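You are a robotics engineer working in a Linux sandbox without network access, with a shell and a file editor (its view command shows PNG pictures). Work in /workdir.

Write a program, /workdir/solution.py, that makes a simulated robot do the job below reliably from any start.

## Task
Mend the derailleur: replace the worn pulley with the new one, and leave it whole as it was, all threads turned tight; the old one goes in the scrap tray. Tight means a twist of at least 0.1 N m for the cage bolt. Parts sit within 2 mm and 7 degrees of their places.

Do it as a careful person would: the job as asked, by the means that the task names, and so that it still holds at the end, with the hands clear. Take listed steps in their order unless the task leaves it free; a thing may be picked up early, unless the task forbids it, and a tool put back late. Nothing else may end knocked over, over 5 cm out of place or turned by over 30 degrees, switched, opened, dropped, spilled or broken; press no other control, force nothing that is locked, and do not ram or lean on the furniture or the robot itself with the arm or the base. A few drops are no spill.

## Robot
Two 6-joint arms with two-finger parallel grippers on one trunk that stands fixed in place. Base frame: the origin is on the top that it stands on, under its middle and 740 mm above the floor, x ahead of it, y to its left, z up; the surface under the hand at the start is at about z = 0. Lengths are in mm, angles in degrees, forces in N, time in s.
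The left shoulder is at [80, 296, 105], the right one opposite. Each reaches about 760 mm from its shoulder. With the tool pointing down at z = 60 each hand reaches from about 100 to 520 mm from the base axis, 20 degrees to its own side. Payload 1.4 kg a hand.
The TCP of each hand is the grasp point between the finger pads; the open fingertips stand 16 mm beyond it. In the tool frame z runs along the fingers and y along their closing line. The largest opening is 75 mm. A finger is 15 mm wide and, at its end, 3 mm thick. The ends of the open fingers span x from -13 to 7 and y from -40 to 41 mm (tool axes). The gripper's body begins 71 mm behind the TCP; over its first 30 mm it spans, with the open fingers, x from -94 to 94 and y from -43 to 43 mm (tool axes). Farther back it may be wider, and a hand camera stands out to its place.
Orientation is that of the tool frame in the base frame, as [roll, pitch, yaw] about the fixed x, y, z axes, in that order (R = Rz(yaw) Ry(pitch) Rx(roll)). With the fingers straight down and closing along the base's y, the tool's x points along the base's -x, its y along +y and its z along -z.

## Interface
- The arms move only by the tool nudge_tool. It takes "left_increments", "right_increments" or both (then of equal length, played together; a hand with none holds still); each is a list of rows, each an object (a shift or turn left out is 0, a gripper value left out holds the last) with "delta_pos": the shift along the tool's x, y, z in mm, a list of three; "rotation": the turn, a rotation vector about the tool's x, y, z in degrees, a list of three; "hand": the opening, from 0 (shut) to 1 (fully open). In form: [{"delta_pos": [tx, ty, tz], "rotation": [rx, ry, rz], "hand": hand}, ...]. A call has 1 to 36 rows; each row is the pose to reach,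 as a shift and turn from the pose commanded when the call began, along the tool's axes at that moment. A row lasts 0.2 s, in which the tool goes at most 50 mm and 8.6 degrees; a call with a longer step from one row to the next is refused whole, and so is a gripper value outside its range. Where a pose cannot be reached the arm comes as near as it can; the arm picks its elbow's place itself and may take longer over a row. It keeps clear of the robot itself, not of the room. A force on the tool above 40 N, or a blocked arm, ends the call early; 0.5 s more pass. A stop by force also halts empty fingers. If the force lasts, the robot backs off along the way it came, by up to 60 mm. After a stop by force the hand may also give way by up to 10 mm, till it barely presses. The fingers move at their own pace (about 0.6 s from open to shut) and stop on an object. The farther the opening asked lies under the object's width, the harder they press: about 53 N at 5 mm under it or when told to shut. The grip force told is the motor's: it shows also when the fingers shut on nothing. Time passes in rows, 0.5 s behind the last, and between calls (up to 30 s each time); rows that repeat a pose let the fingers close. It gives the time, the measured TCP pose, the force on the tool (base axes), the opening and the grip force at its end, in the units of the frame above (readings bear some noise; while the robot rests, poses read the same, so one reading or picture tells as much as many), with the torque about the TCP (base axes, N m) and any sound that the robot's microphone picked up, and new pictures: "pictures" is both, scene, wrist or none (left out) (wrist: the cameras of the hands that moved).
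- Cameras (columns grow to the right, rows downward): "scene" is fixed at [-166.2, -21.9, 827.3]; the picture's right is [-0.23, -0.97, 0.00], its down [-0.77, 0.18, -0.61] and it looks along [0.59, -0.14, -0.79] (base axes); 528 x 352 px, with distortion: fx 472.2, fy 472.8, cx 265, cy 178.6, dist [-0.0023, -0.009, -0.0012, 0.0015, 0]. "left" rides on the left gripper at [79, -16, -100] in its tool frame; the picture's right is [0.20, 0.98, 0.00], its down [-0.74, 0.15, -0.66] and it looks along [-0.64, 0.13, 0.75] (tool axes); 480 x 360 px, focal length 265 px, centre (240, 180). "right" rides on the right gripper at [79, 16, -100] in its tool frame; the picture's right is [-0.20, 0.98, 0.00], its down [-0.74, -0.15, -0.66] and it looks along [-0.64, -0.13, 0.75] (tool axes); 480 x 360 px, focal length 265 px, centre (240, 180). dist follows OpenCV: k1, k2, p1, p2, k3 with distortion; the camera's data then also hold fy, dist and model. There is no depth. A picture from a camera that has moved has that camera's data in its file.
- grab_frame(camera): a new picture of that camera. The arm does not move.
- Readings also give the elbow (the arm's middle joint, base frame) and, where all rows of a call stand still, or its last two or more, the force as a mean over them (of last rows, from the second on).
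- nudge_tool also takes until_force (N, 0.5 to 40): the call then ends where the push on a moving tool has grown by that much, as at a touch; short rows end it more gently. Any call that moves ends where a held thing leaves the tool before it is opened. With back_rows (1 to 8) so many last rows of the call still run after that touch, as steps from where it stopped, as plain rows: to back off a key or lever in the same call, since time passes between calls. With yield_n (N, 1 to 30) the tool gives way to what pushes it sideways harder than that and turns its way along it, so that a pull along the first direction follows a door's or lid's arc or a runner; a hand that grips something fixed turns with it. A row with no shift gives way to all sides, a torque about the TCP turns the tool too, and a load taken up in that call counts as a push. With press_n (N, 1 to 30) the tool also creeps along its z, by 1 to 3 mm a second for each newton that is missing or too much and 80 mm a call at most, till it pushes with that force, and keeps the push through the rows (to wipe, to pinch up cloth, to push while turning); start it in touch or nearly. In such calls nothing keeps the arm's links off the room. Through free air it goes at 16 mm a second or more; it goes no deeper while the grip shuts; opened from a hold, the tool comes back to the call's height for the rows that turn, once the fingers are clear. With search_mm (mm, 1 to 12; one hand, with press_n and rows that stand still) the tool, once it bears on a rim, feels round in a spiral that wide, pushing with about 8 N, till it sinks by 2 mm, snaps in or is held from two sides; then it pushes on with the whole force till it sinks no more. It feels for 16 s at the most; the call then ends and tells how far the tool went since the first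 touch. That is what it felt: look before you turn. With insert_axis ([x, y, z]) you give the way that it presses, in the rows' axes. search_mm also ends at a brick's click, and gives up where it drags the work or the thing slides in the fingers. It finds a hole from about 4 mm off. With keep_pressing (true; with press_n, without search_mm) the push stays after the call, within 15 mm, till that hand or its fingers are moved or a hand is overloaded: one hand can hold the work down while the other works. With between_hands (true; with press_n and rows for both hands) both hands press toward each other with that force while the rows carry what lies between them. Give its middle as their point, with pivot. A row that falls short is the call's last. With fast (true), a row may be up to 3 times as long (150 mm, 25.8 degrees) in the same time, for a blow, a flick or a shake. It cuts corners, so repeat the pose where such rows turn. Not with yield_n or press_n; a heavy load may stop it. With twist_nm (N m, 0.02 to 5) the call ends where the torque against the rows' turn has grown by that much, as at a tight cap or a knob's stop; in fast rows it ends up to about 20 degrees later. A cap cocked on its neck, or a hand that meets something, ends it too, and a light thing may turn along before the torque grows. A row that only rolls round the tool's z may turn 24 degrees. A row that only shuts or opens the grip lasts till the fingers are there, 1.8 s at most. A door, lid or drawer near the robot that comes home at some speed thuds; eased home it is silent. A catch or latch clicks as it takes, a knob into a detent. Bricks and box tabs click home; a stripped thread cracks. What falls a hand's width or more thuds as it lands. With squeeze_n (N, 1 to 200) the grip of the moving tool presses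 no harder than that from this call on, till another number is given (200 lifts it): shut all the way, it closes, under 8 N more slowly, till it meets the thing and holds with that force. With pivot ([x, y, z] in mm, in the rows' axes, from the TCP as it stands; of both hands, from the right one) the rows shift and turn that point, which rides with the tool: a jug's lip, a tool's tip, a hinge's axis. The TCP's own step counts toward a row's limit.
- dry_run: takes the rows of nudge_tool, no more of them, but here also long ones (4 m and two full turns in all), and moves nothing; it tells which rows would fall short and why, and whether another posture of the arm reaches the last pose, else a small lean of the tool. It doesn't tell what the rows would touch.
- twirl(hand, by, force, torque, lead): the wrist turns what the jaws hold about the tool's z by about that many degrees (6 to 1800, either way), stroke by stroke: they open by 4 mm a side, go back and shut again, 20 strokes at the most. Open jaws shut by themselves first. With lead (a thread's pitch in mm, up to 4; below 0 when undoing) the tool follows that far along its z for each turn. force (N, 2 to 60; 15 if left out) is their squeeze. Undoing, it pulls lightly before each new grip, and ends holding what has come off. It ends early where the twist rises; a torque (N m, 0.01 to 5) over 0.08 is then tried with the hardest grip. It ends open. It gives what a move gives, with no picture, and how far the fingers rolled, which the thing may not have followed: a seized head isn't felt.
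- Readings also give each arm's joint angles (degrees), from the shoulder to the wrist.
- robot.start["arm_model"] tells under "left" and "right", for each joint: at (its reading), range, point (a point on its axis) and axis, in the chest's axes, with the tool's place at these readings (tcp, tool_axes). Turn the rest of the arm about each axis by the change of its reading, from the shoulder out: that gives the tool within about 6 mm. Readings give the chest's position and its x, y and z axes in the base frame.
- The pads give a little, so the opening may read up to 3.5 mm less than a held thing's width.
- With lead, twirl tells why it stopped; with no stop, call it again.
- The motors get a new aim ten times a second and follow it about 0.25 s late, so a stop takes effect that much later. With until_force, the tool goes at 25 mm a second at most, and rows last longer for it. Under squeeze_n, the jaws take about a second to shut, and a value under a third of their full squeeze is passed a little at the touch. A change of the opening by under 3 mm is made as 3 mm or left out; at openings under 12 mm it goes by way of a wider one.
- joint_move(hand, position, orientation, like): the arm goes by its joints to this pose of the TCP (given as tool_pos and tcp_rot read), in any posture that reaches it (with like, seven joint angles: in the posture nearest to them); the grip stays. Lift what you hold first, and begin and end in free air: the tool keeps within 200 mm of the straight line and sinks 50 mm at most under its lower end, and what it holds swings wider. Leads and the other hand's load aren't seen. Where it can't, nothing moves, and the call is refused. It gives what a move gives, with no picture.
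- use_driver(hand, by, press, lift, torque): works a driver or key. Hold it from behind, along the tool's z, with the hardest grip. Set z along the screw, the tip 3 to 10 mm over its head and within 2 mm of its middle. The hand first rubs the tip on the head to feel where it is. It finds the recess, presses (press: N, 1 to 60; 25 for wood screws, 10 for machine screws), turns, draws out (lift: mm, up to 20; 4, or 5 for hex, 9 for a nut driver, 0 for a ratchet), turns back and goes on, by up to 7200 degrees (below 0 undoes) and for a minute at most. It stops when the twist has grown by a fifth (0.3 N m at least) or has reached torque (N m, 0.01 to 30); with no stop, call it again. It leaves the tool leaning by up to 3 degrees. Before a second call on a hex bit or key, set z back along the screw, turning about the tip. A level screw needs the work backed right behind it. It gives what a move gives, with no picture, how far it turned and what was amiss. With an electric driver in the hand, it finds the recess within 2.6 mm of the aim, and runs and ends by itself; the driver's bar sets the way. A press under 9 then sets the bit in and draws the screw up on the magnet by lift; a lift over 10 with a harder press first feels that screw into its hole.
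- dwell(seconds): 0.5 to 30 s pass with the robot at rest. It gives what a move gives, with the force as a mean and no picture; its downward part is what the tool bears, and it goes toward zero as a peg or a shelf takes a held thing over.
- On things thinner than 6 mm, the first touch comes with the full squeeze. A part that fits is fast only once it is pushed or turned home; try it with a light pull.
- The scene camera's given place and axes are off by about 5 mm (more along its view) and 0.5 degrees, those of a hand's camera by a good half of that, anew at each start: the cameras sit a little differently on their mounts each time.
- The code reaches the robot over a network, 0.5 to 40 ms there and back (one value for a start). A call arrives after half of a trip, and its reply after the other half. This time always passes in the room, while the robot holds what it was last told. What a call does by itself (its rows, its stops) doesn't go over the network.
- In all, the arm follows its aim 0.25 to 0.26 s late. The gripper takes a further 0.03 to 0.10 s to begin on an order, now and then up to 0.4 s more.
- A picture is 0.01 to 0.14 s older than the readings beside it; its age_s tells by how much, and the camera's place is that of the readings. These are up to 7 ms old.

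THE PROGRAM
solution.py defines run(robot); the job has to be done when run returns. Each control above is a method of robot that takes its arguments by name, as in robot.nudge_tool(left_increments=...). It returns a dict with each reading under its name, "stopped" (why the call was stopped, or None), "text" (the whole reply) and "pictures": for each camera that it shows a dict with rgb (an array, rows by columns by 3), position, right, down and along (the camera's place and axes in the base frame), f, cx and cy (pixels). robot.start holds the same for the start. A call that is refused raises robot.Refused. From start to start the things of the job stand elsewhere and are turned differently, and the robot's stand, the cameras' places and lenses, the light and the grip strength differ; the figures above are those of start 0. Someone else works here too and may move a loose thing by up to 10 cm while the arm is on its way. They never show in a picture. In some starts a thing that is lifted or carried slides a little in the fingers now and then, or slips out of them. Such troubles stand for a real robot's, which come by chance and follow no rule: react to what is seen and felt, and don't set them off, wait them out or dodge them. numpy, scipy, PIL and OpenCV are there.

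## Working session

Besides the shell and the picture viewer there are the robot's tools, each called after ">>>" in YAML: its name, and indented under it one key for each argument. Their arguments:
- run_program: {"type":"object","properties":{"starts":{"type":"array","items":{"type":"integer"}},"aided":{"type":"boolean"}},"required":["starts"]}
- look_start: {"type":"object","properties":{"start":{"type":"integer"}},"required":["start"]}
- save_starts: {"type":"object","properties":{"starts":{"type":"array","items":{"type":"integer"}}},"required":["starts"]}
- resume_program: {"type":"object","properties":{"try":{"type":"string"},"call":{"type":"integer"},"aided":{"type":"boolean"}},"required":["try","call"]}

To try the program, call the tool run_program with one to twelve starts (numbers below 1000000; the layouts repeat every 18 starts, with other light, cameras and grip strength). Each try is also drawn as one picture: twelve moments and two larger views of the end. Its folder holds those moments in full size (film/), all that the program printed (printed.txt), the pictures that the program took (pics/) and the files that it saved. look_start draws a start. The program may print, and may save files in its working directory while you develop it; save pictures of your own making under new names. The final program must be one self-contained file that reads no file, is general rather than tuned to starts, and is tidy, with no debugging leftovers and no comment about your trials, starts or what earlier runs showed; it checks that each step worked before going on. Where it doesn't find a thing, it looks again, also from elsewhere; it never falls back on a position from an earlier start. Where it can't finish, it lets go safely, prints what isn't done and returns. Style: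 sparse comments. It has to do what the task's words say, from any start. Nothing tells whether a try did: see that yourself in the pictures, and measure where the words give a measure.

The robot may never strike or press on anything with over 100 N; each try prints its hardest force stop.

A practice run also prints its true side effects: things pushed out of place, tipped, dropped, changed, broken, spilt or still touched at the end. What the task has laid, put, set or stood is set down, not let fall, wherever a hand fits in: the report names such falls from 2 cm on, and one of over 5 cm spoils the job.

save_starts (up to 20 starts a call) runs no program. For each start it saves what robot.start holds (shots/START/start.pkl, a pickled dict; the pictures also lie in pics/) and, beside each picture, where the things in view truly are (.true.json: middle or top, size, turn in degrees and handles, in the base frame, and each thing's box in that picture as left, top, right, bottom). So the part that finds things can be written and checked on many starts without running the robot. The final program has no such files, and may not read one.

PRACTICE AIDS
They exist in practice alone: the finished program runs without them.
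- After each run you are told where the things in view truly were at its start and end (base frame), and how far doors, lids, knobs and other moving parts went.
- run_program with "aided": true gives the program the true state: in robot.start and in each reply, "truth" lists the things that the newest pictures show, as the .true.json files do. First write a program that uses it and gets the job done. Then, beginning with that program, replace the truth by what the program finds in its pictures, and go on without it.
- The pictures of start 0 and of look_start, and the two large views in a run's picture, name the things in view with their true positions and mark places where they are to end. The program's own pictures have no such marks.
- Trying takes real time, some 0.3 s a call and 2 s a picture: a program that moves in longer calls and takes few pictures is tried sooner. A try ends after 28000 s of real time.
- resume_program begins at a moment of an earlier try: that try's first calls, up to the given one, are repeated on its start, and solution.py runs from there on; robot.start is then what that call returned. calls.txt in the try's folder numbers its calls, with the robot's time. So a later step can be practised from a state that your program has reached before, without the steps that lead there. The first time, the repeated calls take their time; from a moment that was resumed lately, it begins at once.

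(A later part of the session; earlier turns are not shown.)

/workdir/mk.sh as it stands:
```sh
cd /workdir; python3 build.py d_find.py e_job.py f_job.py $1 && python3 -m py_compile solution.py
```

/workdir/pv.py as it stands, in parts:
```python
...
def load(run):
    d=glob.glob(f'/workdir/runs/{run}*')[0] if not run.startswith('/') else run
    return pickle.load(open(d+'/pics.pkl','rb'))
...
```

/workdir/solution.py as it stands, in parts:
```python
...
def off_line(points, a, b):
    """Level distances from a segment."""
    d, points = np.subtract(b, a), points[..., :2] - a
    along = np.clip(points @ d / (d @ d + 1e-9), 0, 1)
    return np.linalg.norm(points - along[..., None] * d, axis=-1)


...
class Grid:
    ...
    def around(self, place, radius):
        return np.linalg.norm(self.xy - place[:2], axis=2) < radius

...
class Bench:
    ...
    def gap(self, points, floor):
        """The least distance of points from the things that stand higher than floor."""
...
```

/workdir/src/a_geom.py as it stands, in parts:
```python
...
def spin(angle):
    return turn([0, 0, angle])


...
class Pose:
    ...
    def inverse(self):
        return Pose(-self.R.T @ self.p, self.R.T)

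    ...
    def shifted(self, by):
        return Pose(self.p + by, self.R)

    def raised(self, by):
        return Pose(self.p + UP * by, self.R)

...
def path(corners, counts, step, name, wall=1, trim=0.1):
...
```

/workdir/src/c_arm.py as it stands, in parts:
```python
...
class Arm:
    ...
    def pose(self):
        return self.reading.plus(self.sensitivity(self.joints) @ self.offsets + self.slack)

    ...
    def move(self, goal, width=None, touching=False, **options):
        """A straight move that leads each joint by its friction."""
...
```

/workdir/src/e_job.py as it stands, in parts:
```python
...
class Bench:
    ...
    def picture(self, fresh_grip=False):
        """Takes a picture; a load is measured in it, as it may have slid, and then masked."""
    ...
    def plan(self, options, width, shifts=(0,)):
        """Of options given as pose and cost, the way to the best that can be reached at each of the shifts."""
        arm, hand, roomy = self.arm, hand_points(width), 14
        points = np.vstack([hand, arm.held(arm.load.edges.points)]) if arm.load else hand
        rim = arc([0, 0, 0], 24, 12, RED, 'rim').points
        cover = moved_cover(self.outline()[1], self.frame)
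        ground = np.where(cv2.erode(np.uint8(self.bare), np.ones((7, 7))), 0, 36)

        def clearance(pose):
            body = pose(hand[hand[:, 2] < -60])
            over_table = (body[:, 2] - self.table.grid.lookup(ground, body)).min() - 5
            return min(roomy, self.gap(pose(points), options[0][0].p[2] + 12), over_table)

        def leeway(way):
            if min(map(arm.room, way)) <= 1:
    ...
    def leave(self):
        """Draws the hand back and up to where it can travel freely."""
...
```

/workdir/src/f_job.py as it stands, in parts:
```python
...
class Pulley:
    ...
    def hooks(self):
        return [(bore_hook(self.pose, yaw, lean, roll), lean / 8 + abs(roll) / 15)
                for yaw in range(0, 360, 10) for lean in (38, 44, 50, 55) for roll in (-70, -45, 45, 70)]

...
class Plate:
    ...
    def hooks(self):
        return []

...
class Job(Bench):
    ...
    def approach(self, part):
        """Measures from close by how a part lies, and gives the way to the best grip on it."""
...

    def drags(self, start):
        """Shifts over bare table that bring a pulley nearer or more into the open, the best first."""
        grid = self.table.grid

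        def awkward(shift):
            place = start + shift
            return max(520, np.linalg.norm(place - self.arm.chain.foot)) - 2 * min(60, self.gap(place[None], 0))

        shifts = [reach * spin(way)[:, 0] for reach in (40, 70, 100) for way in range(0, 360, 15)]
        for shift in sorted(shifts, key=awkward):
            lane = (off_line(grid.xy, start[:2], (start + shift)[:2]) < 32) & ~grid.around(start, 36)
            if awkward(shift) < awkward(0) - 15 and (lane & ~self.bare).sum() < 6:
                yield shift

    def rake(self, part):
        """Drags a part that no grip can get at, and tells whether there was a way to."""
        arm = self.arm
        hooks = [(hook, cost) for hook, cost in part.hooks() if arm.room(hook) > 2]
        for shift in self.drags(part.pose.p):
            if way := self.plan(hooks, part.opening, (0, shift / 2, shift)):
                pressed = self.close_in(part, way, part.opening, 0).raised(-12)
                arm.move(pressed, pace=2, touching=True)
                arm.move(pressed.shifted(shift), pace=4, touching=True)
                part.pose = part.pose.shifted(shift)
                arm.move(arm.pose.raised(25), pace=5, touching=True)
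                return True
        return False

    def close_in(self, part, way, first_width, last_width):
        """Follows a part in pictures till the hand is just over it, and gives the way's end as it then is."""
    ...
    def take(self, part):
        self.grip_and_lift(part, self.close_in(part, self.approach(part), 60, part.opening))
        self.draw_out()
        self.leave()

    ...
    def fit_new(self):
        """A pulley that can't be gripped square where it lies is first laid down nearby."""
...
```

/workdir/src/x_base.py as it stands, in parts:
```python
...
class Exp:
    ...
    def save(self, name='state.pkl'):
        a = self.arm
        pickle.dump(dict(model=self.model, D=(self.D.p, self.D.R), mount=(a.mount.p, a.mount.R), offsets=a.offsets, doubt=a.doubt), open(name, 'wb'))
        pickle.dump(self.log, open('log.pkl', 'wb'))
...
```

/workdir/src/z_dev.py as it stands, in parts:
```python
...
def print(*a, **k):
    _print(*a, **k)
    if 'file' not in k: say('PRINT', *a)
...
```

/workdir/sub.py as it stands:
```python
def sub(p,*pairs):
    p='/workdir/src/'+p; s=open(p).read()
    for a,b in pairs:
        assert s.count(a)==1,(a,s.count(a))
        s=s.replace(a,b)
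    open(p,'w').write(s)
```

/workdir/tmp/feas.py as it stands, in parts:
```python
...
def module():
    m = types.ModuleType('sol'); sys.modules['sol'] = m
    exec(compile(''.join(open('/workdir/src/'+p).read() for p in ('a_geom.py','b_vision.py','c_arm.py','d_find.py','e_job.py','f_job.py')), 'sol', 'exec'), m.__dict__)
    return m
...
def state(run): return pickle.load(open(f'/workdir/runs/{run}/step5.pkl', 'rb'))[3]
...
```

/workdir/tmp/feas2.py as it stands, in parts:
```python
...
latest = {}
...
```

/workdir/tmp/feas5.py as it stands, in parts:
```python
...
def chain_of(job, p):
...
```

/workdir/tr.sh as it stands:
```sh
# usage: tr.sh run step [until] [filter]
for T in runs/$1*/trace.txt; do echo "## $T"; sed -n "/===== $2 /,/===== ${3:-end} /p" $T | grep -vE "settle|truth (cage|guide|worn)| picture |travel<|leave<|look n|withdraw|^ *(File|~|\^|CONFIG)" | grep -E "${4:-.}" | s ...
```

```bash
cd /workdir && ls runs/089_start777052/film; python3 - <<'E'
import json,glob
for f in sorted(glob.glob('shots/*/pics/*scene*.true.json'))[:6]:
    d=json.load(open(f))
    for t in (d if isinstance(d,list) else d.get('things',[])):
        if 'driver' in t['name'] or 'board' in t['name']: print(f,t)
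E
python3 - <<'E'
from PIL import Image
import glob
fs=sorted(glob.glob('/workdir/runs/089_start777052/film/*'))
ims=[Image.open(f).convert('RGB') for f in fs]
print([i.size for i in ims])
M=Image.new('RGB',(1500,1000))
for k,i in enumerate((0,3,5,6,8,10)):
    w,h=ims[i].size
    M.paste(ims[i].crop((int(w*.35),0,int(w*.35)+int(h*.8),int(h*.8))).resize((500,500),Image.BICUBIC),((k%3)*500,(k//3)*500))
M.save('/workdir/tmp/m.png')
E
```

```text
00_0s.png
01_54s.png
02_90s.png
03_147s.png
04_207s.png
05_324s.png
06_447s.png
07_656s.png
08_771s.png
09_953s.png
10_1117s.png
11_1348s.png
shots/0/pics/000_scene.true.json {'name': 'derailleur parts board', 'centre': [539.0, -408.0, 26.0], 'size': [230.0, 160.0, 52.0], 'yaw': -22.0, 'tilt': 0, 'foot_top_z': [0.0, 52.0], 'box': [312, 98, 362, 173]}
shots/0/pics/000_scene.true.json {'name': 'hex driver', 'centre': [619.0, -397.0, 84.0], 'size': [27.0, 23.0, 143.0], 'yaw': -22.0, 'tilt': 0, 'foot_top_z': [12.0, 155.0]}
shots/1/pics/000_scene.true.json {'name': 'derailleur parts board', 'centre': [564.0, -419.0, 26.0], 'size': [230.0, 160.0, 52.0], 'yaw': -66.0, 'tilt': 0, 'foot_top_z': [0.0, 52.0], 'box': [391, 130, 473, 201]}
shots/1/pics/000_scene.true.json {'name': 'hex driver', 'centre': [629.0, -467.0, 84.0], 'size': [27.0, 23.0, 143.0], 'yaw': -66.0, 'tilt': 0, 'foot_top_z': [12.0, 155.0], 'box': [461, 124, 488, 145]}
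shots/10/pics/000_scene.true.json {'name': 'derailleur parts board', 'centre': [516.0, -416.0, 26.0], 'size': [230.0, 160.0, 52.0], 'yaw': -47.0, 'tilt': 0, 'foot_top_z': [0.0, 52.0], 'box': [280, 130, 354, 177]}
shots/1000/pics/000_scene.true.json {'name': 'derailleur parts board', 'centre': [516.0, -416.0, 26.0], 'size': [230.0, 160.0, 52.0], 'yaw': -47.0, 'tilt': 0, 'foot_top_z': [0.0, 52.0], 'box': [311, 258, 490, 358]}
shots/1000/pics/000_scene.true.json {'name': 'hex driver', 'centre': [592.0, -440.0, 84.0], 'size': [27.0, 23.0, 143.0], 'yaw': -47.0, 'tilt': 0, 'foot_top_z': [12.0, 155.0], 'box': [440, 226, 467, 298]}
shots/11/pics/000_scene.true.json {'name': 'derailleur parts board', 'centre': [592.0, -471.0, 26.0], 'size': [230.0, 160.0, 52.0], 'yaw': -21.0, 'tilt': 0, 'foot_top_z': [0.0, 52.0], 'box': [280, 144, 308, 173]}
shots/11/pics/000_scene.true.json {'name': 'hex driver', 'centre': [672.0, -459.0, 84.0], 'size': [27.0, 23.0, 143.0], 'yaw': -21.0, 'tilt': 0, 'foot_top_z': [12.0, 155.0], 'box': [288, 118, 294, 138]}
shots/12/pics/000_scene.true.json {'name': 'derailleur parts board', 'centre': [556.0, -418.0, 26.0], 'size': [230.0, 160.0, 52.0], 'yaw': -65.0, 'tilt': 0, 'foot_top_z': [0.0, 52.0], 'box': [316, 169, 403, 209]}
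[(640, 400), (640, 400), (640, 400), (640, 400), (640, 400), (640, 400), (640, 400), (640, 400), (640, 400), (640, 400), (640, 400), (640, 400)]
```

View /workdir/tmp/m.png

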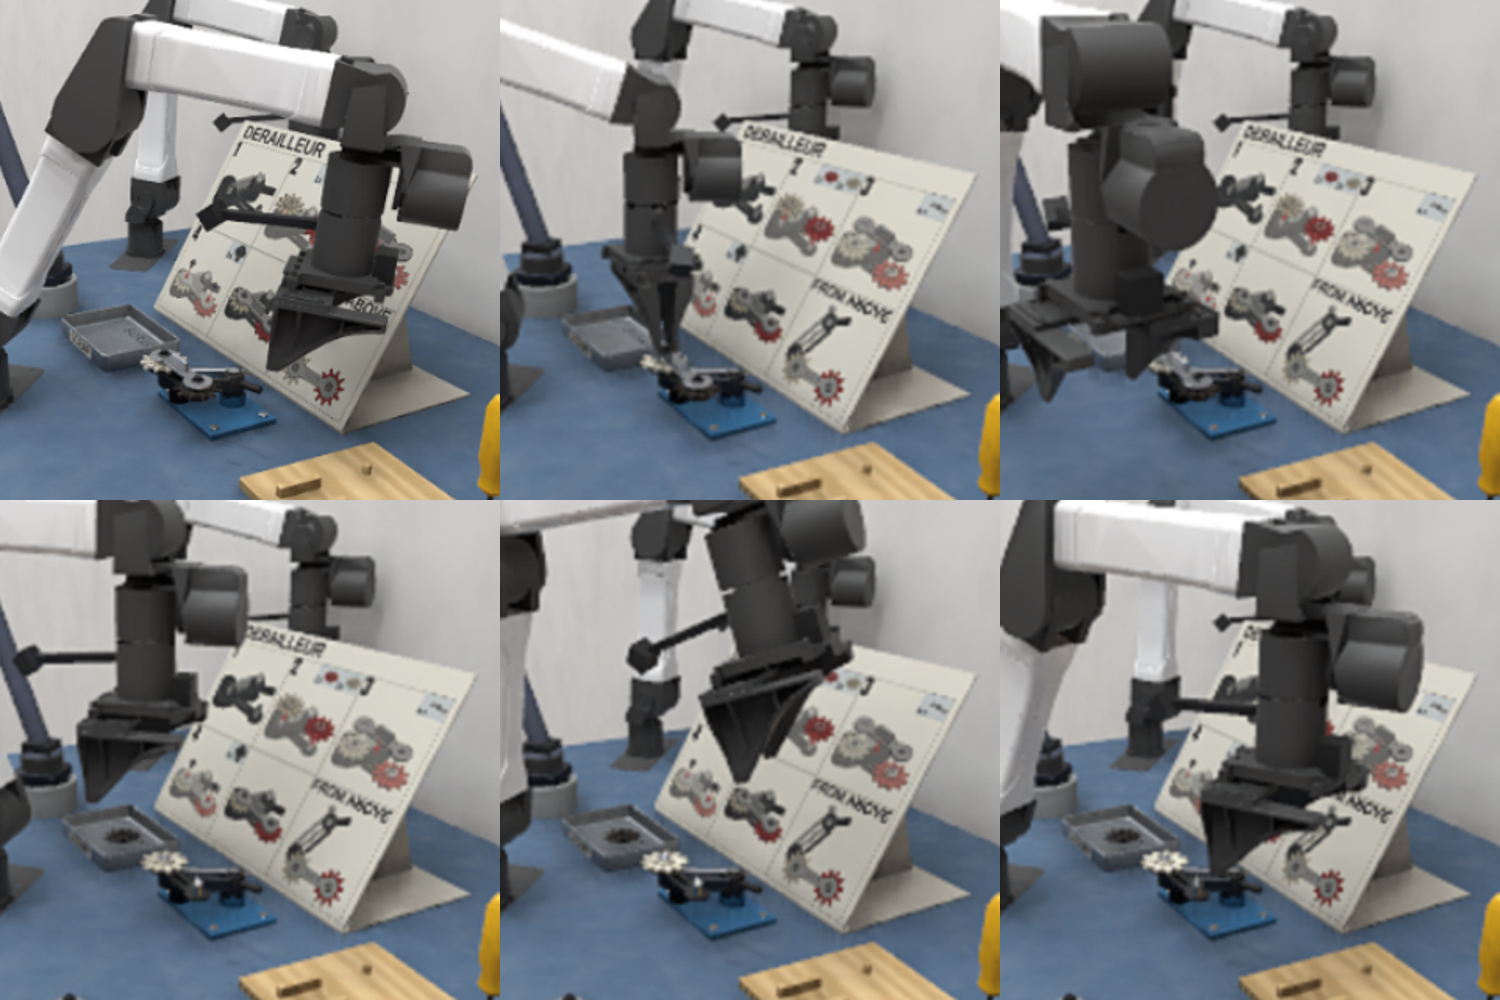

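```bash
cd /workdir && python3 - <<'E'
from sub import sub
sub('f_job.py',
('''"""Shifts over bare table that bring a pulley nearer or more into the open, the best first."""''',
 '''"""Shifts that bring a pulley nearer or more into the open, the best first; long ones only over bare table."""'''),
("for reach in (40, 70, 100) for way","for reach in (25, 40, 70, 100) for way"),
("""            if awkward(shift) < awkward(0) - 15 and (lane & ~self.bare).sum() < 6:
""","""            if awkward(shift) < awkward(0) - 15 and (np.linalg.norm(shift) < 30 or (lane & ~self.bare).sum() < 6):
"""))
sub('e_job.py',("np.ones((7, 7))), 0, 36)","np.ones((7, 7))), 0, 28)"))
E
cat > tmp/feas7.py <<'E'
import sys; sys.path.insert(0, '/workdir/tmp')
from feas5 import *
TRUE = {4: ([341,-203],[604,-416],[550,-446],-81,[600,-509]), 10: ([270,-273],[503,-437],[516,-416],-47,[592,-440]), 15: ([377,-238],[618,-342],[629,-331],-41,[709,-347]), 3: ([341,-273],[492,-462],[618,-437],-30,[698,-438])}
def one(a):
    k, p = a
    job = state(latest[k]); job.on_post = None; fix = job.frame @ Pose([*TRUE[k][0],0], spin(-45)).inverse()
    t = time.time(); return k, p, chain_of(job, fix([*p, 12])), time.time() - t
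if __name__ == '__main__':
    todo = []
    for k in map(int, sys.argv[1:]):
        g, c, b, yaw, d = TRUE[k]; B = Pose([*b,0], spin(yaw))
        for dx in range(-100, 101, 20):
            for dy in range(-100, 101, 20):
                p = np.add(c, [dx, dy]); l = B.inverse()([*p,0])
                if 30 < np.hypot(dx, dy) <= 100 and abs(l[0]) < 105 and abs(l[1]) < 70 and np.linalg.norm(p - d) > 38: todo.append((k, p))
    with Pool(4) as pool:
        res = list(pool.imap(one, todo))
    for k in map(int, sys.argv[1:]):
        r = [x for x in res if x[0] == k]
        print(k, latest[k], len(r), 'direct', sum(len(x[2]) == 1 and 'grip' in x[2][0] for x in r), 'raked', sum(len(x[2]) > 1 and 'grip' in x[2][-1] for x in r))
        for _, p, ch, t in r:
            if len(ch) > 1 or 'grip' not in ch[0]: print('  ', p, 'from driver', p - TRUE[k][4], ch, f'{t:.0f}s')
E
nproc; time python3 tmp/feas7.py 10 4 15
```

```text
2
10 090_start777052 46 direct 45 raked 1
   [ 583 -397] from driver [-9 43] ['44:[-12.  22.]', '38:[ 0. 25.]', 'grip 15'] 22s
4 058_start4 32 direct 30 raked 2
   [ 604 -456] from driver [ 4 53] ['38:[-12.  22.]', 'grip 25'] 13s
   [ 624 -476] from driver [24 33] ['44:[-6. 24.]', '38:[-12.  22.]', 'grip 25'] 24s
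15 059_start15 48 direct 37 raked 11
   [ 658 -382] from driver [-51 -35] ['38:[-25.   0.]', 'grip 35'] 15s
   [ 658 -362] from driver [-51 -15] ['44:[-25.   0.]', 'grip 35'] 12s
   [ 658 -342] from driver [-51   5] ['44:[-24.   6.]', 'grip 35'] 13s
   [ 678 -422] from driver [-31 -75] ['44:[-24.   6.]', 'grip 39'] 20s
   [ 678 -402] from driver [-31 -55] ['44:[-24.  -6.]', 'grip 39'] 16s
   [ 678 -382] from driver [-31 -35] ['38:[-24.  -6.]', 'grip 39'] 14s
   [ 678 -322] from driver [-31  25] ['50:[-22.  12.]', 'grip 39'] 13s
   [ 678 -302] from driver [-31  45] ['38:[-22.  12.]', 'grip 39'] 13s
   [ 678 -282] from driver [-31  65] ['38:[-25.   0.]', 'grip 39'] 15s
   [ 698 -402] from driver [-11 -55] ['44:[-18. -18.]', '44:[-24.   6.]', 'grip 39'] 22s
   [ 698 -302] from driver [-11  45] ['44:[-18.  18.]', '38:[-24.   6.]', 'grip 39'] 19s
real	1m40.577s
user	3m13.413s
sys	0m0.980s
```

```bash
cd /workdir && grep "=====" runs/090_start777052/trace.txt; cat > config.py <<'E'
states = ['090_start777052/step5.pkl']
last = 5
def go(job, g):
    if not hasattr(job, 'again'):
        job.again = True; job.arm.reply = job.arm.robot.start; job.arm.aim = job.arm.reading
    job.fit_new()
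instead = {5: go}
E
sh mk.sh z_dev.py
```

```text
===== 0 finding the parts after call 0 0
===== 1 undoing the first cage bolt after call 32 25
===== 2 undoing the second cage bolt after call 145 147
===== 3 taking the cage plate off after call 245 263
===== 4 scrapping the worn pulley after call 271 301
===== 5 fitting the new pulley after call 309 345
===== end 311 348
```

>>> resume_program:
  try: "090_start777052"
  call: 309
  aided: true

```text
start 777052: the program ran to its end; ended at 460 s after 57 calls; force stops 0; side effects: none; picture: runs/091_start777052/film.png
truly, at the start (base frame, mm): guide pulley middle [270.0, -273.0, 67.0], turned -45.0 degrees; new pulley middle [503.0, -437.0, 17.0], turned -10.0 degrees; cage plate middle [296.0, -298.0, 80.0], turned -45.0 degrees; cage bolt middle [270.0, -273.0, 75.0], turned -45.0 degrees; cage bolt middle [321.0, -324.0, 75.0], turned -45.0 degrees; worn pulley middle [321.0, -324.0, 67.0], turned -45.0 degrees; scrap tray top [154.0, -100.0, 4.0], turned -45.0 degrees; derailleur parts board middle [516.0, -416.0, 26.0], turned -47.0 degrees; hex driver middle [592.0, -440.0, 84.0], turned -47.0 degrees; derailleur leaflet middle [377.0, -40.0, 133.0], turned -44.0 degrees; scrap tray middle [154.0, -100.0, 13.0], turned -45.0 degrees
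truly, at the end (base frame, mm): guide pulley middle [270.0, -273.0, 67.0], turned -45.0 degrees; new pulley middle [321.0, -324.0, 67.0], turned 67.0 degrees; cage plate middle [267.0, -492.0, 7.0], turned -45.0 degrees; cage bolt middle [242.0, -465.0, 7.0], turned -105.0 degrees; cage bolt middle [293.0, -515.0, 7.0], turned -62.0 degrees; worn pulley middle [159.0, -93.0, 9.0], turned 31.0 degrees; scrap tray top [154.0, -100.0, 4.0], turned -45.0 degrees; derailleur leaflet middle [377.0, -40.0, 133.0], turned -44.0 degrees; derailleur parts board middle [516.0, -416.0, 26.0], turned -47.0 degrees; hex driver middle [592.0, -440.0, 84.0], turned -47.0 degrees; scrap tray middle [154.0, -100.0, 13.0], turned -45.0 degrees
ran through
```

```bash
cd /workdir && grep -E "truth new|PRINT" runs/091_start777052/trace.txt | head -5; sed -n 318,336p runs/089_start777052/calls.txt | cut -c1-120
```

```text
      truth new pulley [280.7  48.8  17. ] -10.0 0
      truth new pulley [281.4  48.1  40. ] -9.0 1
      truth new pulley [ 71.4   0.7 103. ] 67.0 1
      truth new pulley [71.4  0.7 86. ] 67.0 1
      truth new pulley [70.7  0.  85. ] 67.0 1
318 405.5 s nudge_tool
319 406.3 s nudge_tool
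320 407.1 s nudge_tool
321 407.1 s grab_frame
322 408.3 s nudge_tool
323 409.9 s nudge_tool
324 411.2 s nudge_tool
325 413.2 s nudge_tool
326 414.3 s nudge_tool
327 416.5 s nudge_tool
328 416.5 s grab_frame
329 423.6 s nudge_tool
330 425.5 s nudge_tool
331 425.6 s grab_frame
332 427.4 s nudge_tool
333 427.4 s grab_frame
334 429.4 s nudge_tool
335 429.5 s grab_frame
336 431.5 s nudge_tool
```

>>> resume_program:
  try: "089_start777052"
  call: 331
  aided: true

```text
start 777052: the program ran to its end; ended at 573 s after 120 calls; force stops 0; side effects: none; picture: runs/092_start777052/film.png
truly, at the start (base frame, mm): guide pulley middle [270.0, -273.0, 67.0], turned -45.0 degrees; new pulley middle [503.0, -437.0, 17.0], turned -10.0 degrees; cage plate middle [296.0, -298.0, 80.0], turned -45.0 degrees; cage bolt middle [270.0, -273.0, 75.0], turned -45.0 degrees; cage bolt middle [321.0, -324.0, 75.0], turned -45.0 degrees; worn pulley middle [321.0, -324.0, 67.0], turned -45.0 degrees; scrap tray top [154.0, -100.0, 4.0], turned -45.0 degrees; derailleur parts board middle [516.0, -416.0, 26.0], turned -47.0 degrees; hex driver middle [592.0, -440.0, 84.0], turned -47.0 degrees; derailleur leaflet middle [377.0, -40.0, 133.0], turned -44.0 degrees; scrap tray middle [154.0, -100.0, 13.0], turned -45.0 degrees
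truly, at the end (base frame, mm): guide pulley middle [270.0, -273.0, 67.0], turned -45.0 degrees; new pulley middle [321.0, -324.0, 67.0], turned -111.0 degrees; cage plate middle [263.0, -491.0, 7.0], turned -45.0 degrees; cage bolt middle [238.0, -465.0, 7.0], turned -81.0 degrees; cage bolt middle [289.0, -516.0, 7.0], turned -73.0 degrees; worn pulley middle [157.0, -91.0, 9.0], turned 32.0 degrees; scrap tray top [154.0, -100.0, 4.0], turned -45.0 degrees; derailleur leaflet middle [377.0, -40.0, 133.0], turned -44.0 degrees; derailleur parts board middle [516.0, -416.0, 26.0], turned -47.0 degrees; hex driver middle [592.0, -440.0, 84.0], turned -47.0 degrees; scrap tray middle [154.0, -100.0, 13.0], turned -45.0 degrees
ran through
```

```bash
cd /workdir; grep -E "PRINT|rake|truth new|plan |fit_part|grip_and|put_on" runs/092_start777052/trace.txt | grep -v "settle<" | sed 's/go<move<//; s/Mz [-0-9.]* //; s/  */ /g; s/\[ /[/g' | cut -c1-150 | head -70
```

```text
 plan [286.7 52.4 12. ] axis [0. 0.] yaw -34.0
 truth new pulley [314. 84.9 17. ] -8.0 0
 fit_part n 51 1.0 new [315.8 84.3 11.7] axis [0.4 -0.1] yaw 53.6
 plan None
 plan [319.4 87.4 27.1] axis [-12.5 -47.3] yaw 16.3
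313 438s travel<leave<close_in<rake<approach 8 [135.6 -32.8 125.6 -0.3 0.9 -34.2] F [0.9, -1.2, 1.4] w 59.8 g 0.1 
314 440s travel<close_in<rake<approach<take 8 [150.6 -60.5 153.5 5.8 -14.1 15.9] F [1.0, -0.5, 1.0] w 36.2 g 0.2 
315 442s travel<close_in<rake<approach<take 8 [289.8 -1.8 104.2 46.2 -18.8 16.4] F [-0.6, 1.2, -0.1] w 36.2 g 0.0 
316 444s move<close_in<rake<approach<take 6 [310.2 54.3 56.9 46.1 -19.3 17. ] F [-0.5, -1.0, 0.6] w 36.2 g 0.0 
317 picture 1 picture<close_in<rake<approach<take<fit_new
 fit_part n 50 0.98 new [315.4 86.4 11.8] axis [-0.4 -0.1] yaw 53.8
318 445s move<close_in<rake<approach<take 3 [319.8 89.4 40.1 46.7 -19.7 16.3] F [-3.2, 1.2, -1.0] w 6.7 g 0.1 
322 picture 2 picture<close_in<rake<approach<take<fit_new
 fit_part n 48 0.96 new [314.4 84.9 13.1] axis [-0.5 -0.2] yaw 53.7
323 448s move<close_in<rake<approach<take 1 [316.7 87.8 32.6 46.1 -19.5 16.5] F [3.5, -2.3, 1.5] w 0.0 g 2.5 
327 picture 3 picture<close_in<rake<approach<take<fit_new
 fit_part n 42 0.89 new [314.9 84.2 13.2] axis [-0.6 -0.3] yaw 53.5
328 453s move<rake<approach<take<fit_new 11 [319.8 88.9 25.8 47.2 -20.3 16.3] F [-1.4, -0.2, 2.8] w 0.0 g 2.7 
329 455s move<rake<approach<take<fit_new 7 [307.8 74.2 28.1 47.7 -21.9 16.1] F [1.7, -0.7, 2.4] w 0.0 g 1.7 
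330 458s move<rake<approach<take<fit_new 9 [309. 74. 54.2 47.5 -21.9 16.3] F [1.4, -0.4, 0.5] w 0.0 g 3.1 
 plan [297.4 66.2 19.9] axis [-0.6 -0.3] yaw -76.5
 truth new pulley [304.8 78.5 17. ] -2.0 0
 fit_part n 63 1.0 new [306.6 77.9 12.3] axis [0.1 -1.5] yaw 58.9
 plan [306.4 78. 20.6] axis [-12.8 7.7] yaw 148.9
 fit_part n 63 1.0 new [307. 76.7 12.8] axis [-0.8 0.7] yaw 58.6
 fit_part n 48 1.0 new [306.5 77. 12. ] axis [-0.9 0.5] yaw 58.7
 fit_part n 42 1.0 new [306.2 77.5 12.3] axis [-0.8 0.6] yaw 58.7
358 494s move<grip_and_lift<take<fit_new 4 [307.9 78.3 22.2 -8.4 -14. 148.6] F [3.2, 0.0, 2.0] w 36.5 g 0.1 
359 495s shift<grip_and_lift<take<fit_new 1 [307.4 78.9 21.8 -8.3 -14. 148.7] F [-2.5, 0.2, 0.7] w 36.5 g 0.1 
360 497s fingers<grip_and_lift<take<fit_new 3 [307.7 78.7 22.3 -8.4 -14.3 148.8] F [0.3, 0.3, 1.5] w 21.1 g 35.3 
361 500s shift<grip_and_lift<take<fit_new 12 [305.3 77.4 36. -8.9 -13.6 149.1] F [-1.9, 0.4, -0.7] w 21.1 g 35.8 
362 picture 8 picture<grip_and_lift<take<fit_new
 truth new pulley [303.3 78.5 31. ] -6.0 1
 fit_part n 44 1.0 new in hand [-4. 0. 9.3] axis [15.4 -0.4] -86.3
 truth new pulley [95.5 -70. 136. ] -129.0 17
 fit_part n 43 0.98 new in hand [-4. -0.1 9.2] axis [15.6 0.5] -86.0
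 plan [83.9 -76. 10. ] axis [13.6 7.1] yaw 26.0
 plan [84.6 -74.9 6.8] axis [0. 0.] yaw 22.1
 truth new pulley [85.6 -74.2 5. ] -129.0 0
 fit_part n 56 1.0 new [84.9 -74.3 1.4] axis [-0.1 -0.3] yaw 62.9
 plan [84.9 -74.3 8. ] axis [0. 0.] yaw 22.9
 fit_part n 56 1.0 new [85.2 -74.2 0.1] axis [0.3 0.2] yaw 62.9
 fit_part n 45 0.98 new [85. -73.8 0.1] axis [0.6 -0.2] yaw 63.2
 fit_part n 45 1.0 new [85.1 -74.4 0.3] axis [0.6 -0. ] yaw 63.0
396 539s move<grip_and_lift<take<fit_new 5 [85. -74.4 7.2 -0. 0.9 23. ] F [-0.2, 0.3, 3.6] w 36.0 g 0.0 
397 540s shift<grip_and_lift<take<fit_new 1 [84.8 -74.4 7.3 -0. 0.9 23. ] F [-0.3, 0.4, 3.5] w 36.0 g 0.0 
398 542s fingers<grip_and_lift<take<fit_new 3 [85.3 -74.4 7.3 -0.1 0.5 23.1] F [-1.0, 0.0, 1.8] w 21.1 g 35.7 
399 544s shift<grip_and_lift<take<fit_new 12 [84.8 -74.6 24.5 -0.4 1.4 23.1] F [-1.4, 0.6, -1.4] w 21.1 g 35.5 
400 picture 14 picture<grip_and_lift<take<fit_new
 truth new pulley [85.6 -74.2 22. ] -132.0 1
 fit_part n 42 0.98 new in hand [-0.2 -0. 7.3] axis [-0.2 -0.4] 142.4
404 550s travel<put_on<fit_new 1 [72.1 0. 103.8 0.2 -0.2 46.4] F [1.1, -1.0, 1.1] w 21.1 g 35.4 
405 picture 15 picture<look<put_on<fit_new
 truth new pulley [72.1 0. 102. ] -108.0 1
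 fit_part n 38 0.88 new in hand [-0.5 -0.2 7.8] axis [-0.5 -0.1] 142.6
406 550s move<servo<put_on<fit_new 1 [71.4 -1.3 88.8 -0.3 -0.4 46.3] F [0.7, -0.1, 0.3] w 21.1 g 35.5 
412 picture 16 picture<look<servo<put_on<fit_new
 truth new pulley [72.1 0. 86. ] -108.0 1
 fit_part n 39 0.95 new in hand [-0.4 -0.1 7.5] axis [-0.2 0.4] 142.8
413 555s move<servo<put_on<fit_new 1 [71.6 0.2 84.9 -0.2 -0.4 46.7] F [-0.7, -0.1, -0.9] w 21.1 g 35.3 
418 picture 17 picture<look<servo<put_on<fit_new
 truth new pulley [72.8 -0.7 84. ] -108.0 1
 fit_part n 38 0.93 new in hand [-0.4 -0.1 7.6] axis [-0.2 0.2] 142.8
422 563s move<put_on<fit_new 10 [71.5 -0.3 74.5 0. -0.6 46.6] F [1.4, -0.3, -0.7] w 21.1 g 35.5 
423 565s move<put_on<fit_new 7 [71.3 -0.4 69.2 0.1 -0.6 46.6] F [1.0, -0.5, 2.7] w 20.9 g 34.1 
424 566s fingers<release<put_on<fit_new 3 [72.7 -1.1 69.1 -0.2 -1.1 46.7] F [-0.3, -0.7, 3.0] w 35.8 g 0.0 
425 568s shift<put_on<fit_new 5 [71. -3. 84.4 -0.9 -0.3 46.7] F [0.4, 0.0, 0.4] w 36.0 g 0.0 
 truth new pulley [72.1 0. 67. ] -111.0 0
 fit_part n 53 1.0 new [71.8 0. 61.6] axis [0.6 0.7] yaw 81.2
PRINT ran through
```

```bash
cd /workdir && cat > config.py <<'E'
skip = (1, 2, 3, 4)
last = 5
def go(job, g):
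    np, Pose, spin, say = g['np'], g['Pose'], g['spin'], g['print']
    new = job.new
    if not hasattr(job, 'pushed'):
        job.approach(new)
        to = job.columns[0][1] - new.pose.p[:2]; d = np.linalg.norm(to); way = None
        for left in (42, 46, 50, 55):
            shift = np.r_[to / d * (d - left), 0]
            if way := job.plan(new.hooks(), 20, (0, shift / 2, shift)): break
        pressed = job.close_in(new, way, 20, 0).raised(-12)
        job.arm.move(pressed, pace=2, touching=True); job.arm.move(pressed.shifted(shift * (1 + 7 / np.linalg.norm(shift))), pace=4, touching=True)
        job.arm.move(job.arm.pose.raised(25), pace=5, touching=True); job.leave(); job.pushed = True
        job.arm.picture(); say('pushed', left, g['STATE']['calls'])
    job.take(new); say('taken at', new.pose.p.round(), job.columns[0][1], round(job.arm.held.tilt), g['STATE']['calls'])
instead = {5: go}
E
sh mk.sh z_dev.py
```

```text
(no output)
```

>>> run_program:
  starts: [15,4,33,10]
  aided: true

```text
start 15: the program ran to its end; ended at 104 s after 97 calls; force stops 0; side effects: none; picture: runs/093_start15/film.png
truly, at the start (base frame, mm): guide pulley middle [377.0, -238.0, 67.0], turned -45.0 degrees; new pulley middle [618.0, -342.0, 17.0], turned 154.0 degrees; cage plate middle [402.0, -263.0, 80.0], turned -45.0 degrees; cage bolt middle [376.0, -238.0, 75.0], turned -45.0 degrees; cage bolt middle [427.0, -288.0, 75.0], turned -45.0 degrees; worn pulley middle [427.0, -289.0, 67.0], turned -45.0 degrees; scrap tray top [260.0, -65.0, 4.0], turned -45.0 degrees; derailleur parts board middle [629.0, -331.0, 26.0], turned -41.0 degrees; scrap tray middle [260.0, -65.0, 13.0], turned -45.0 degrees; derailleur leaflet middle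 [600.0, 29.0, 133.0], turned -52.0 degrees
truly, at the end (base frame, mm): guide pulley middle [377.0, -238.0, 67.0], turned -45.0 degrees; new pulley middle [327.0, -398.0, 5.0], turned -171.0 degrees; cage plate middle [402.0, -263.0, 80.0], turned -45.0 degrees; cage bolt middle [376.0, -238.0, 75.0], turned -45.0 degrees; worn pulley middle [427.0, -289.0, 67.0], turned -45.0 degrees; scrap tray top [260.0, -65.0, 4.0], turned -45.0 degrees; scrap tray middle [260.0, -65.0, 13.0], turned -45.0 degrees; derailleur leaflet middle [600.0, 29.0, 133.0], turned -52.0 degrees; derailleur parts board middle [630.0, -331.0, 26.0], turned -41.0 degrees
pushed 42 62
taken at [ 626. -374.   13.] [ 688.  -380.3] 39 90
ran through
Setback: the new pulley slipped out of the fingers.

start 4: the program ran to its end; ended at 122 s after 100 calls; force stops 0; side effects: none; picture: runs/093_start4/film.png
truly, at the start (base frame, mm): guide pulley middle [341.0, -203.0, 67.0], turned -45.0 degrees; new pulley middle [604.0, -416.0, 17.0], turned -34.0 degrees; cage plate middle [366.0, -228.0, 80.0], turned -45.0 degrees; cage bolt middle [392.0, -253.0, 75.0], turned -45.0 degrees; worn pulley middle [392.0, -254.0, 67.0], turned -45.0 degrees; scrap tray top [225.0, -30.0, 4.0], turned -45.0 degrees; derailleur parts board middle [550.0, -446.0, 26.0], turned -81.0 degrees; hex driver middle [600.0, -509.0, 84.0], turned -81.0 degrees; scrap tray middle [225.0, -30.0, 13.0], turned -45.0 degrees; derailleur leaflet middle [602.0, 13.0, 133.0], turned -39.0 degrees
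truly, at the end (base frame, mm): guide pulley middle [341.0, -203.0, 67.0], turned -45.0 degrees; new pulley middle [348.0, -316.0, 5.0], turned 9.0 degrees; cage plate middle [366.0, -228.0, 80.0], turned -45.0 degrees; worn pulley middle [392.0, -254.0, 67.0], turned -45.0 degrees; scrap tray top [225.0, -30.0, 4.0], turned -45.0 degrees; scrap tray middle [225.0, -30.0, 13.0], turned -45.0 degrees; derailleur parts board middle [550.0, -446.0, 26.0], turned -81.0 degrees; hex driver middle [600.0, -509.0, 84.0], turned -81.0 degrees; derailleur leaflet middle [602.0, 13.0, 133.0], turned -39.0 degrees
pushed 42 57
taken at [ 608. -425.   14.] [ 596.2 -508. ] 30 87
ran through

start 33: the program ran to its end; ended at 117 s after 104 calls; force stops 0; side effects: none; picture: runs/093_start33/film.png
truly, at the start (base frame, mm): guide pulley middle [377.0, -238.0, 67.0], turned -45.0 degrees; new pulley middle [618.0, -342.0, 17.0], turned 154.0 degrees; cage plate middle [402.0, -263.0, 80.0], turned -45.0 degrees; cage bolt middle [376.0, -238.0, 75.0], turned -45.0 degrees; cage bolt middle [427.0, -288.0, 75.0], turned -45.0 degrees; worn pulley middle [427.0, -289.0, 67.0], turned -45.0 degrees; scrap tray top [260.0, -65.0, 4.0], turned -45.0 degrees; derailleur parts board middle [629.0, -331.0, 26.0], turned -41.0 degrees; scrap tray middle [260.0, -65.0, 13.0], turned -45.0 degrees; hex driver middle [709.0, -347.0, 84.0], turned -41.0 degrees; derailleur leaflet middle [600.0, 29.0, 133.0], turned -52.0 degrees
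truly, at the end (base frame, mm): guide pulley middle [377.0, -238.0, 67.0], turned -45.0 degrees; new pulley middle [376.0, -347.0, 5.0], turned -160.0 degrees; cage plate middle [402.0, -263.0, 80.0], turned -45.0 degrees; cage bolt middle [376.0, -238.0, 75.0], turned -45.0 degrees; cage bolt middle [427.0, -288.0, 75.0], turned -45.0 degrees; worn pulley middle [427.0, -289.0, 67.0], turned -45.0 degrees; scrap tray top [260.0, -65.0, 4.0], turned -45.0 degrees; scrap tray middle [260.0, -65.0, 13.0], turned -45.0 degrees; derailleur leaflet middle [600.0, 29.0, 133.0], turned -52.0 degrees; derailleur parts board middle [630.0, -331.0, 26.0], turned -41.0 degrees
pushed 42 64
taken at [ 628. -373.   12.] [ 692.  -380.1] 39 91
ran through

start 10: the program ran to its end; ended at 123 s after 103 calls; force stops 0; side effects: none; picture: runs/093_start10/film.png
truly, at the start (base frame, mm): guide pulley middle [270.0, -273.0, 67.0], turned -45.0 degrees; new pulley middle [503.0, -437.0, 17.0], turned -10.0 degrees; cage plate middle [296.0, -298.0, 80.0], turned -45.0 degrees; cage bolt middle [321.0, -324.0, 75.0], turned -45.0 degrees; worn pulley middle [321.0, -324.0, 67.0], turned -45.0 degrees; scrap tray top [154.0, -100.0, 4.0], turned -45.0 degrees; derailleur parts board middle [516.0, -416.0, 26.0], turned -47.0 degrees; derailleur leaflet middle [377.0, -40.0, 133.0], turned -44.0 degrees; scrap tray middle [154.0, -100.0, 13.0], turned -45.0 degrees
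truly, at the end (base frame, mm): guide pulley middle [270.0, -273.0, 67.0], turned -45.0 degrees; new pulley middle [274.0, -382.0, 5.0], turned -159.0 degrees; cage plate middle [296.0, -298.0, 80.0], turned -45.0 degrees; worn pulley middle [321.0, -324.0, 67.0], turned -45.0 degrees; scrap tray top [154.0, -100.0, 4.0], turned -45.0 degrees; derailleur leaflet middle [377.0, -40.0, 133.0], turned -44.0 degrees; derailleur parts board middle [516.0, -416.0, 26.0], turned -47.0 degrees; hex driver middle [593.0, -440.0, 84.0], turned -47.0 degrees; scrap tray middle [154.0, -100.0, 13.0], turned -45.0 degrees
pushed 42 60
taken at [ 539. -436.   14.] [ 596.1 -440.1] 15 91
ran through
```

```bash
cd /workdir && for r in 093_start15 093_start4 093_start33 093_start10; do echo "## $r"; grep -E "PRINT|move<rake|truth new|plan |slipped" runs/$r/trace.txt | grep -v "settle<" | sed 's/go<move<//; s/Mz [-0-9.]* //; s/  */ /g; s/\[ /[/g' | cut -c1-150 | head -30; done; tail -22 runs/093_start15/trace.txt | cut -c1-170
```

```text
## 093_start15
 truth new pulley [244. 96.9 17. ] 154.0 0
 plan [254.4 104.2 15.9] axis [-23.8 -28.9] yaw 50.2
 plan [254.9 103.7 20.4] axis [-24.1 -23.8] yaw 44.7
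 plan [256.5 104.1 25.2] axis [-17.3 -38.9] yaw 10.4
 truth new pulley [256.7 108.2 17. ] 153.0 0
PRINT pushed 42 62
 plan [252.4 100.7 23.4] axis [-24.4 -23.8] yaw 44.7
 plan [267.6 114.6 20.6] axis [-28.4 -24.4] yaw 41.0
 truth new pulley [251.7 104.7 26. ] 153.0 2
PRINT taken at [626. -374. 13.] [688. -380.3] 39 90
PRINT ran through
 truth new pulley [65.1 -93.3 139. ] 146.0 39
 plan [107.3 -62.3 12.2] axis [-11.1 -36.8] yaw 71.8
PRINT Setback: the new pulley slipped out of the fingers.
## 093_start4
 truth new pulley [336.6 35.4 17. ] -34.0 0
 plan [350.9 43.2 15.1] axis [-23.9 -17. ] yaw 35.8
 plan [342.8 36.4 21. ] axis [-21.5 -12.2] yaw 30.0
 plan [341.2 41.2 25.6] axis [-37. -20.3] yaw 105.3
 truth new pulley [342.9 33.2 17. ] -29.0 0
PRINT pushed 42 57
 plan [340.7 37.3 22.9] axis [-22.2 -12.3] yaw 30.3
 plan [348.8 36. 21.1] axis [-24.1 -16.8] yaw 35.2
 truth new pulley [342.2 32.5 34. ] -33.0 1
PRINT taken at [608. -425. 14.] [596.2 -508. ] 30 87
PRINT ran through
 truth new pulley [84.1 -71.4 134. ] -28.0 30
 plan [84.8 -71.5 11.6] axis [-6.8 -29.4] yaw 76.4
## 093_start33
 truth new pulley [244. 96.9 17. ] 154.0 0
 plan [253.9 104.5 15.9] axis [-23.7 -28.9] yaw 50.2
 plan [254. 104.8 19.7] axis [-20.6 -26.9] yaw 52.1
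 plan [256.2 104.7 24.5] axis [-19. -37.9] yaw 7.9
 truth new pulley [257.4 110.3 17. ] 150.0 0
PRINT pushed 42 64
 plan [251.1 101.7 22.1] axis [-21.8 -19.7] yaw 42.2
 plan [267. 117.8 19.6] axis [-29.6 -22.9] yaw 38.3
 truth new pulley [255.3 108.2 29. ] 150.0 2
PRINT taken at [628. -373. 12.] [692. -380.1] 39 91
PRINT ran through
 truth new pulley [58. -84.9 138. ] 147.0 39
 plan [77.4 -70.9 12.4] axis [-1.2 -38.6] yaw 87.4
## 093_start10
 truth new pulley [280.7 48.8 17. ] -10.0 0
 plan [290.1 49.1 12. ] axis [0. 0.] yaw -24.2
 plan [281.3 50.5 21. ] axis [0. 0.] yaw -18.8
 plan [284.4 53.7 30.1] axis [-7.2 -54.1] yaw 21.0
 truth new pulley [301.9 74.2 17. ] -20.0 0
PRINT pushed 42 60
 plan [282.4 48.7 19.9] axis [-0.4 0.4] yaw -19.0
 plan [302.8 75.4 20.3] axis [-13.1 7.2] yaw 151.0
 truth new pulley [302.6 70.7 29. ] -5.0 1
PRINT taken at [539. -436. 14.] [596.1 -440.1] 15 91
PRINT ran through
 truth new pulley [87. -71.4 136. ] -129.0 16
 plan [81.5 -75.5 10.1] axis [15.5 0. ] yaw -3.2
      fit_part n 20 0.53 new None
      fit_part n 22 0.58 new in hand [12.6 -0.1  5.5] axis [-39.    0.1] 167.8
88 89s move<leave<take 4 [241.9  91.9  64.4  25.2 -29.   41.5] F [3.9, -0.7, -0.2] Mz -0.01 w 20.8 g 37.3  
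89 90s move<leave<take 5 [214.7  70.9 110.4  25.5 -29.1  41.7] F [1.1, -0.4, 0.8] Mz 0.0 w 20.8 g 36.9  
90 94s travel<leave<take 16 [ 58.7 -71.5 132.5   2.3  -2.4  41.5] F [1.1, -0.8, -0.1] Mz 0.0 w 20.8 g 37.0  
PRINT taken at [ 626. -374.   13.] [ 688.  -380.3] 39 90
PRINT ran through
91 95s travel<views<free_spot<lay_aside<withdraw 2 [ 75.2 -88.4 138.2   0.2  -0.4  39.1] F [-0.8, 0.8, -0.6] Mz -0.02 w 20.8 g 37.3  ['right hand out of reach, approached
92 picture 28 picture<look<views<free_spot<lay_aside
      truth new pulley [ 65.1 -93.3 139. ] 146.0 39
      fit_part n 19 0.51 new None
      fit_part n 22 0.56 new in hand [12.5 -0.1  5.8] axis [-38.7  -0.2] 167.8
      look n 102 0.8 corr [ 0.6  1.6 -0.2  0.2 -0.3  0.2] at [ 74.3 -86.8 138.    0.6  -0.5  39.3]
      free_spot n 102 0.8 [105.4 -68.4   0. ] axis [0. 0.] yaw 50.2
      plan [107.3 -62.3  12.2] axis [-11.1 -36.8] yaw 71.8
93 97s travel<set_down<lay_aside<withdraw 5 [  83.8 -134.9  133.3    2.4   -3.5   72.1] F [1.7, -0.1, 0.1] Mz -0.03 w 20.8 g 37.3  
94 98s travel<set_down<lay_aside<withdraw 5 [  87.2 -133.7  106.2   37.7  -12.5   72. ] F [0.2, -0.7, 1.5] Mz 0.0 w 0.0 g 0.0 stopped in row 5 (right hand): the held thin
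PRINT Setback: the new pulley slipped out of the fingers.
95 100s fingers<get_clear 3 [  86.7 -133.4  106.    37.7  -12.4   72. ] F [0.3, -0.6, -0.6] Mz 0.03 w 21.0 g 0.1  
96 101s travel<leave<get_clear 6 [  86.2 -135.1  134.5    2.3   -3.9   72.3] F [-2.8, 0.1, -0.9] Mz -0.02 w 21.0 g 0.1  
97 104s travel<withdraw 9 [  73.3 -258.1  148.9   -0.     0.3    5.5] F [0.4, -0.3, 1.3] Mz 0.03 w 40.0 g 0.1  
===== end 97 143
```

```bash
cd /workdir && python3 - <<'E'
import re
s=open('src/f_job.py').read()
a=s.index('    def drags(self, start):'); b=s.index('    def rake(self, part):')
s=s[:a]+'''    def drags(self, start):
        """Shifts that bring a pulley nearer or more into the open: those over bare table, then any short one."""
        grid = self.table.grid

        def awkward(shift):
            place = start + shift
            return max(520, np.linalg.norm(place - self.arm.chain.foot)) - 2 * min(60, self.gap(place[None], 0))

        def gainful(*reaches):
            shifts = [reach * spin(way)[:, 0] for reach in reaches for way in range(0, 360, 15)]
            return [shift for shift in sorted(shifts, key=awkward) if awkward(shift) < awkward(0) - 15]

        def over_bare(shift):
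            lane = (off_line(grid.xy, start[:2], (start + shift)[:2]) < 32) & ~grid.around(start, 36)
            return (lane & ~self.bare).sum() < 6

        return chain(filter(over_bare, gainful(40, 70, 100)), gainful(25))

'''+s[b:]
open('src/f_job.py','w').write(s)
E
cat > tmp/feas8.py <<'E'
import sys; sys.path.insert(0, '/workdir/tmp')
from feas5 import *
job = state('090_start777052'); job.on_post = None; fix = job.frame @ Pose([270,-273,0], spin(-45)).inverse()
print(chain_of(job, fix([552,-435,12])))
job = state('080_start950771'); job.on_post = None; fix = job.frame @ Pose([377,-238,0], spin(-45)).inverse()
job.bare |= job.table.grid.around(job.new.pose.p, 45)
print(chain_of(job, fix([690,-213,0])))
E
python3 tmp/feas8.py; : > config.py; sh mk.sh; awk 'length>120{print FILENAME": "FNR": "length}' solution.py; grep -nE "open\(|pickle|config|truth" solution.py; cp solution.py old/final_094.py; mkdir -p old/src_094; cp src/[a-f]_*.py old/src_094/; diff old/final_087.py solution.py
```

```text
['50:[-25.   0.]', 'grip 15']
['44:[-50. -87.]', 'grip 30']
952c952
<         ground = np.where(cv2.erode(np.uint8(self.bare), np.ones((7, 7))), 0, 36)
---
>         ground = np.where(cv2.erode(np.uint8(self.bare), np.ones((7, 7))), 0, 28)
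1184c1184
<         """Shifts over bare table that bring a pulley nearer or more into the open, the best first."""
---
>         """Shifts that bring a pulley nearer or more into the open: those over bare table, then any short one."""
1191,1192c1191,1195
<         shifts = [reach * spin(way)[:, 0] for reach in (40, 70, 100) for way in range(0, 360, 15)]
<         for shift in sorted(shifts, key=awkward):
---
>         def gainful(*reaches):
>             shifts = [reach * spin(way)[:, 0] for reach in reaches for way in range(0, 360, 15)]
>             return [shift for shift in sorted(shifts, key=awkward) if awkward(shift) < awkward(0) - 15]
> 
>         def over_bare(shift):
1194,1195c1197,1199
<             if awkward(shift) < awkward(0) - 15 and (lane & ~self.bare).sum() < 6:
<                 yield shift
---
>             return (lane & ~self.bare).sum() < 6
> 
>         return chain(filter(over_bare, gainful(40, 70, 100)), gainful(25))
```

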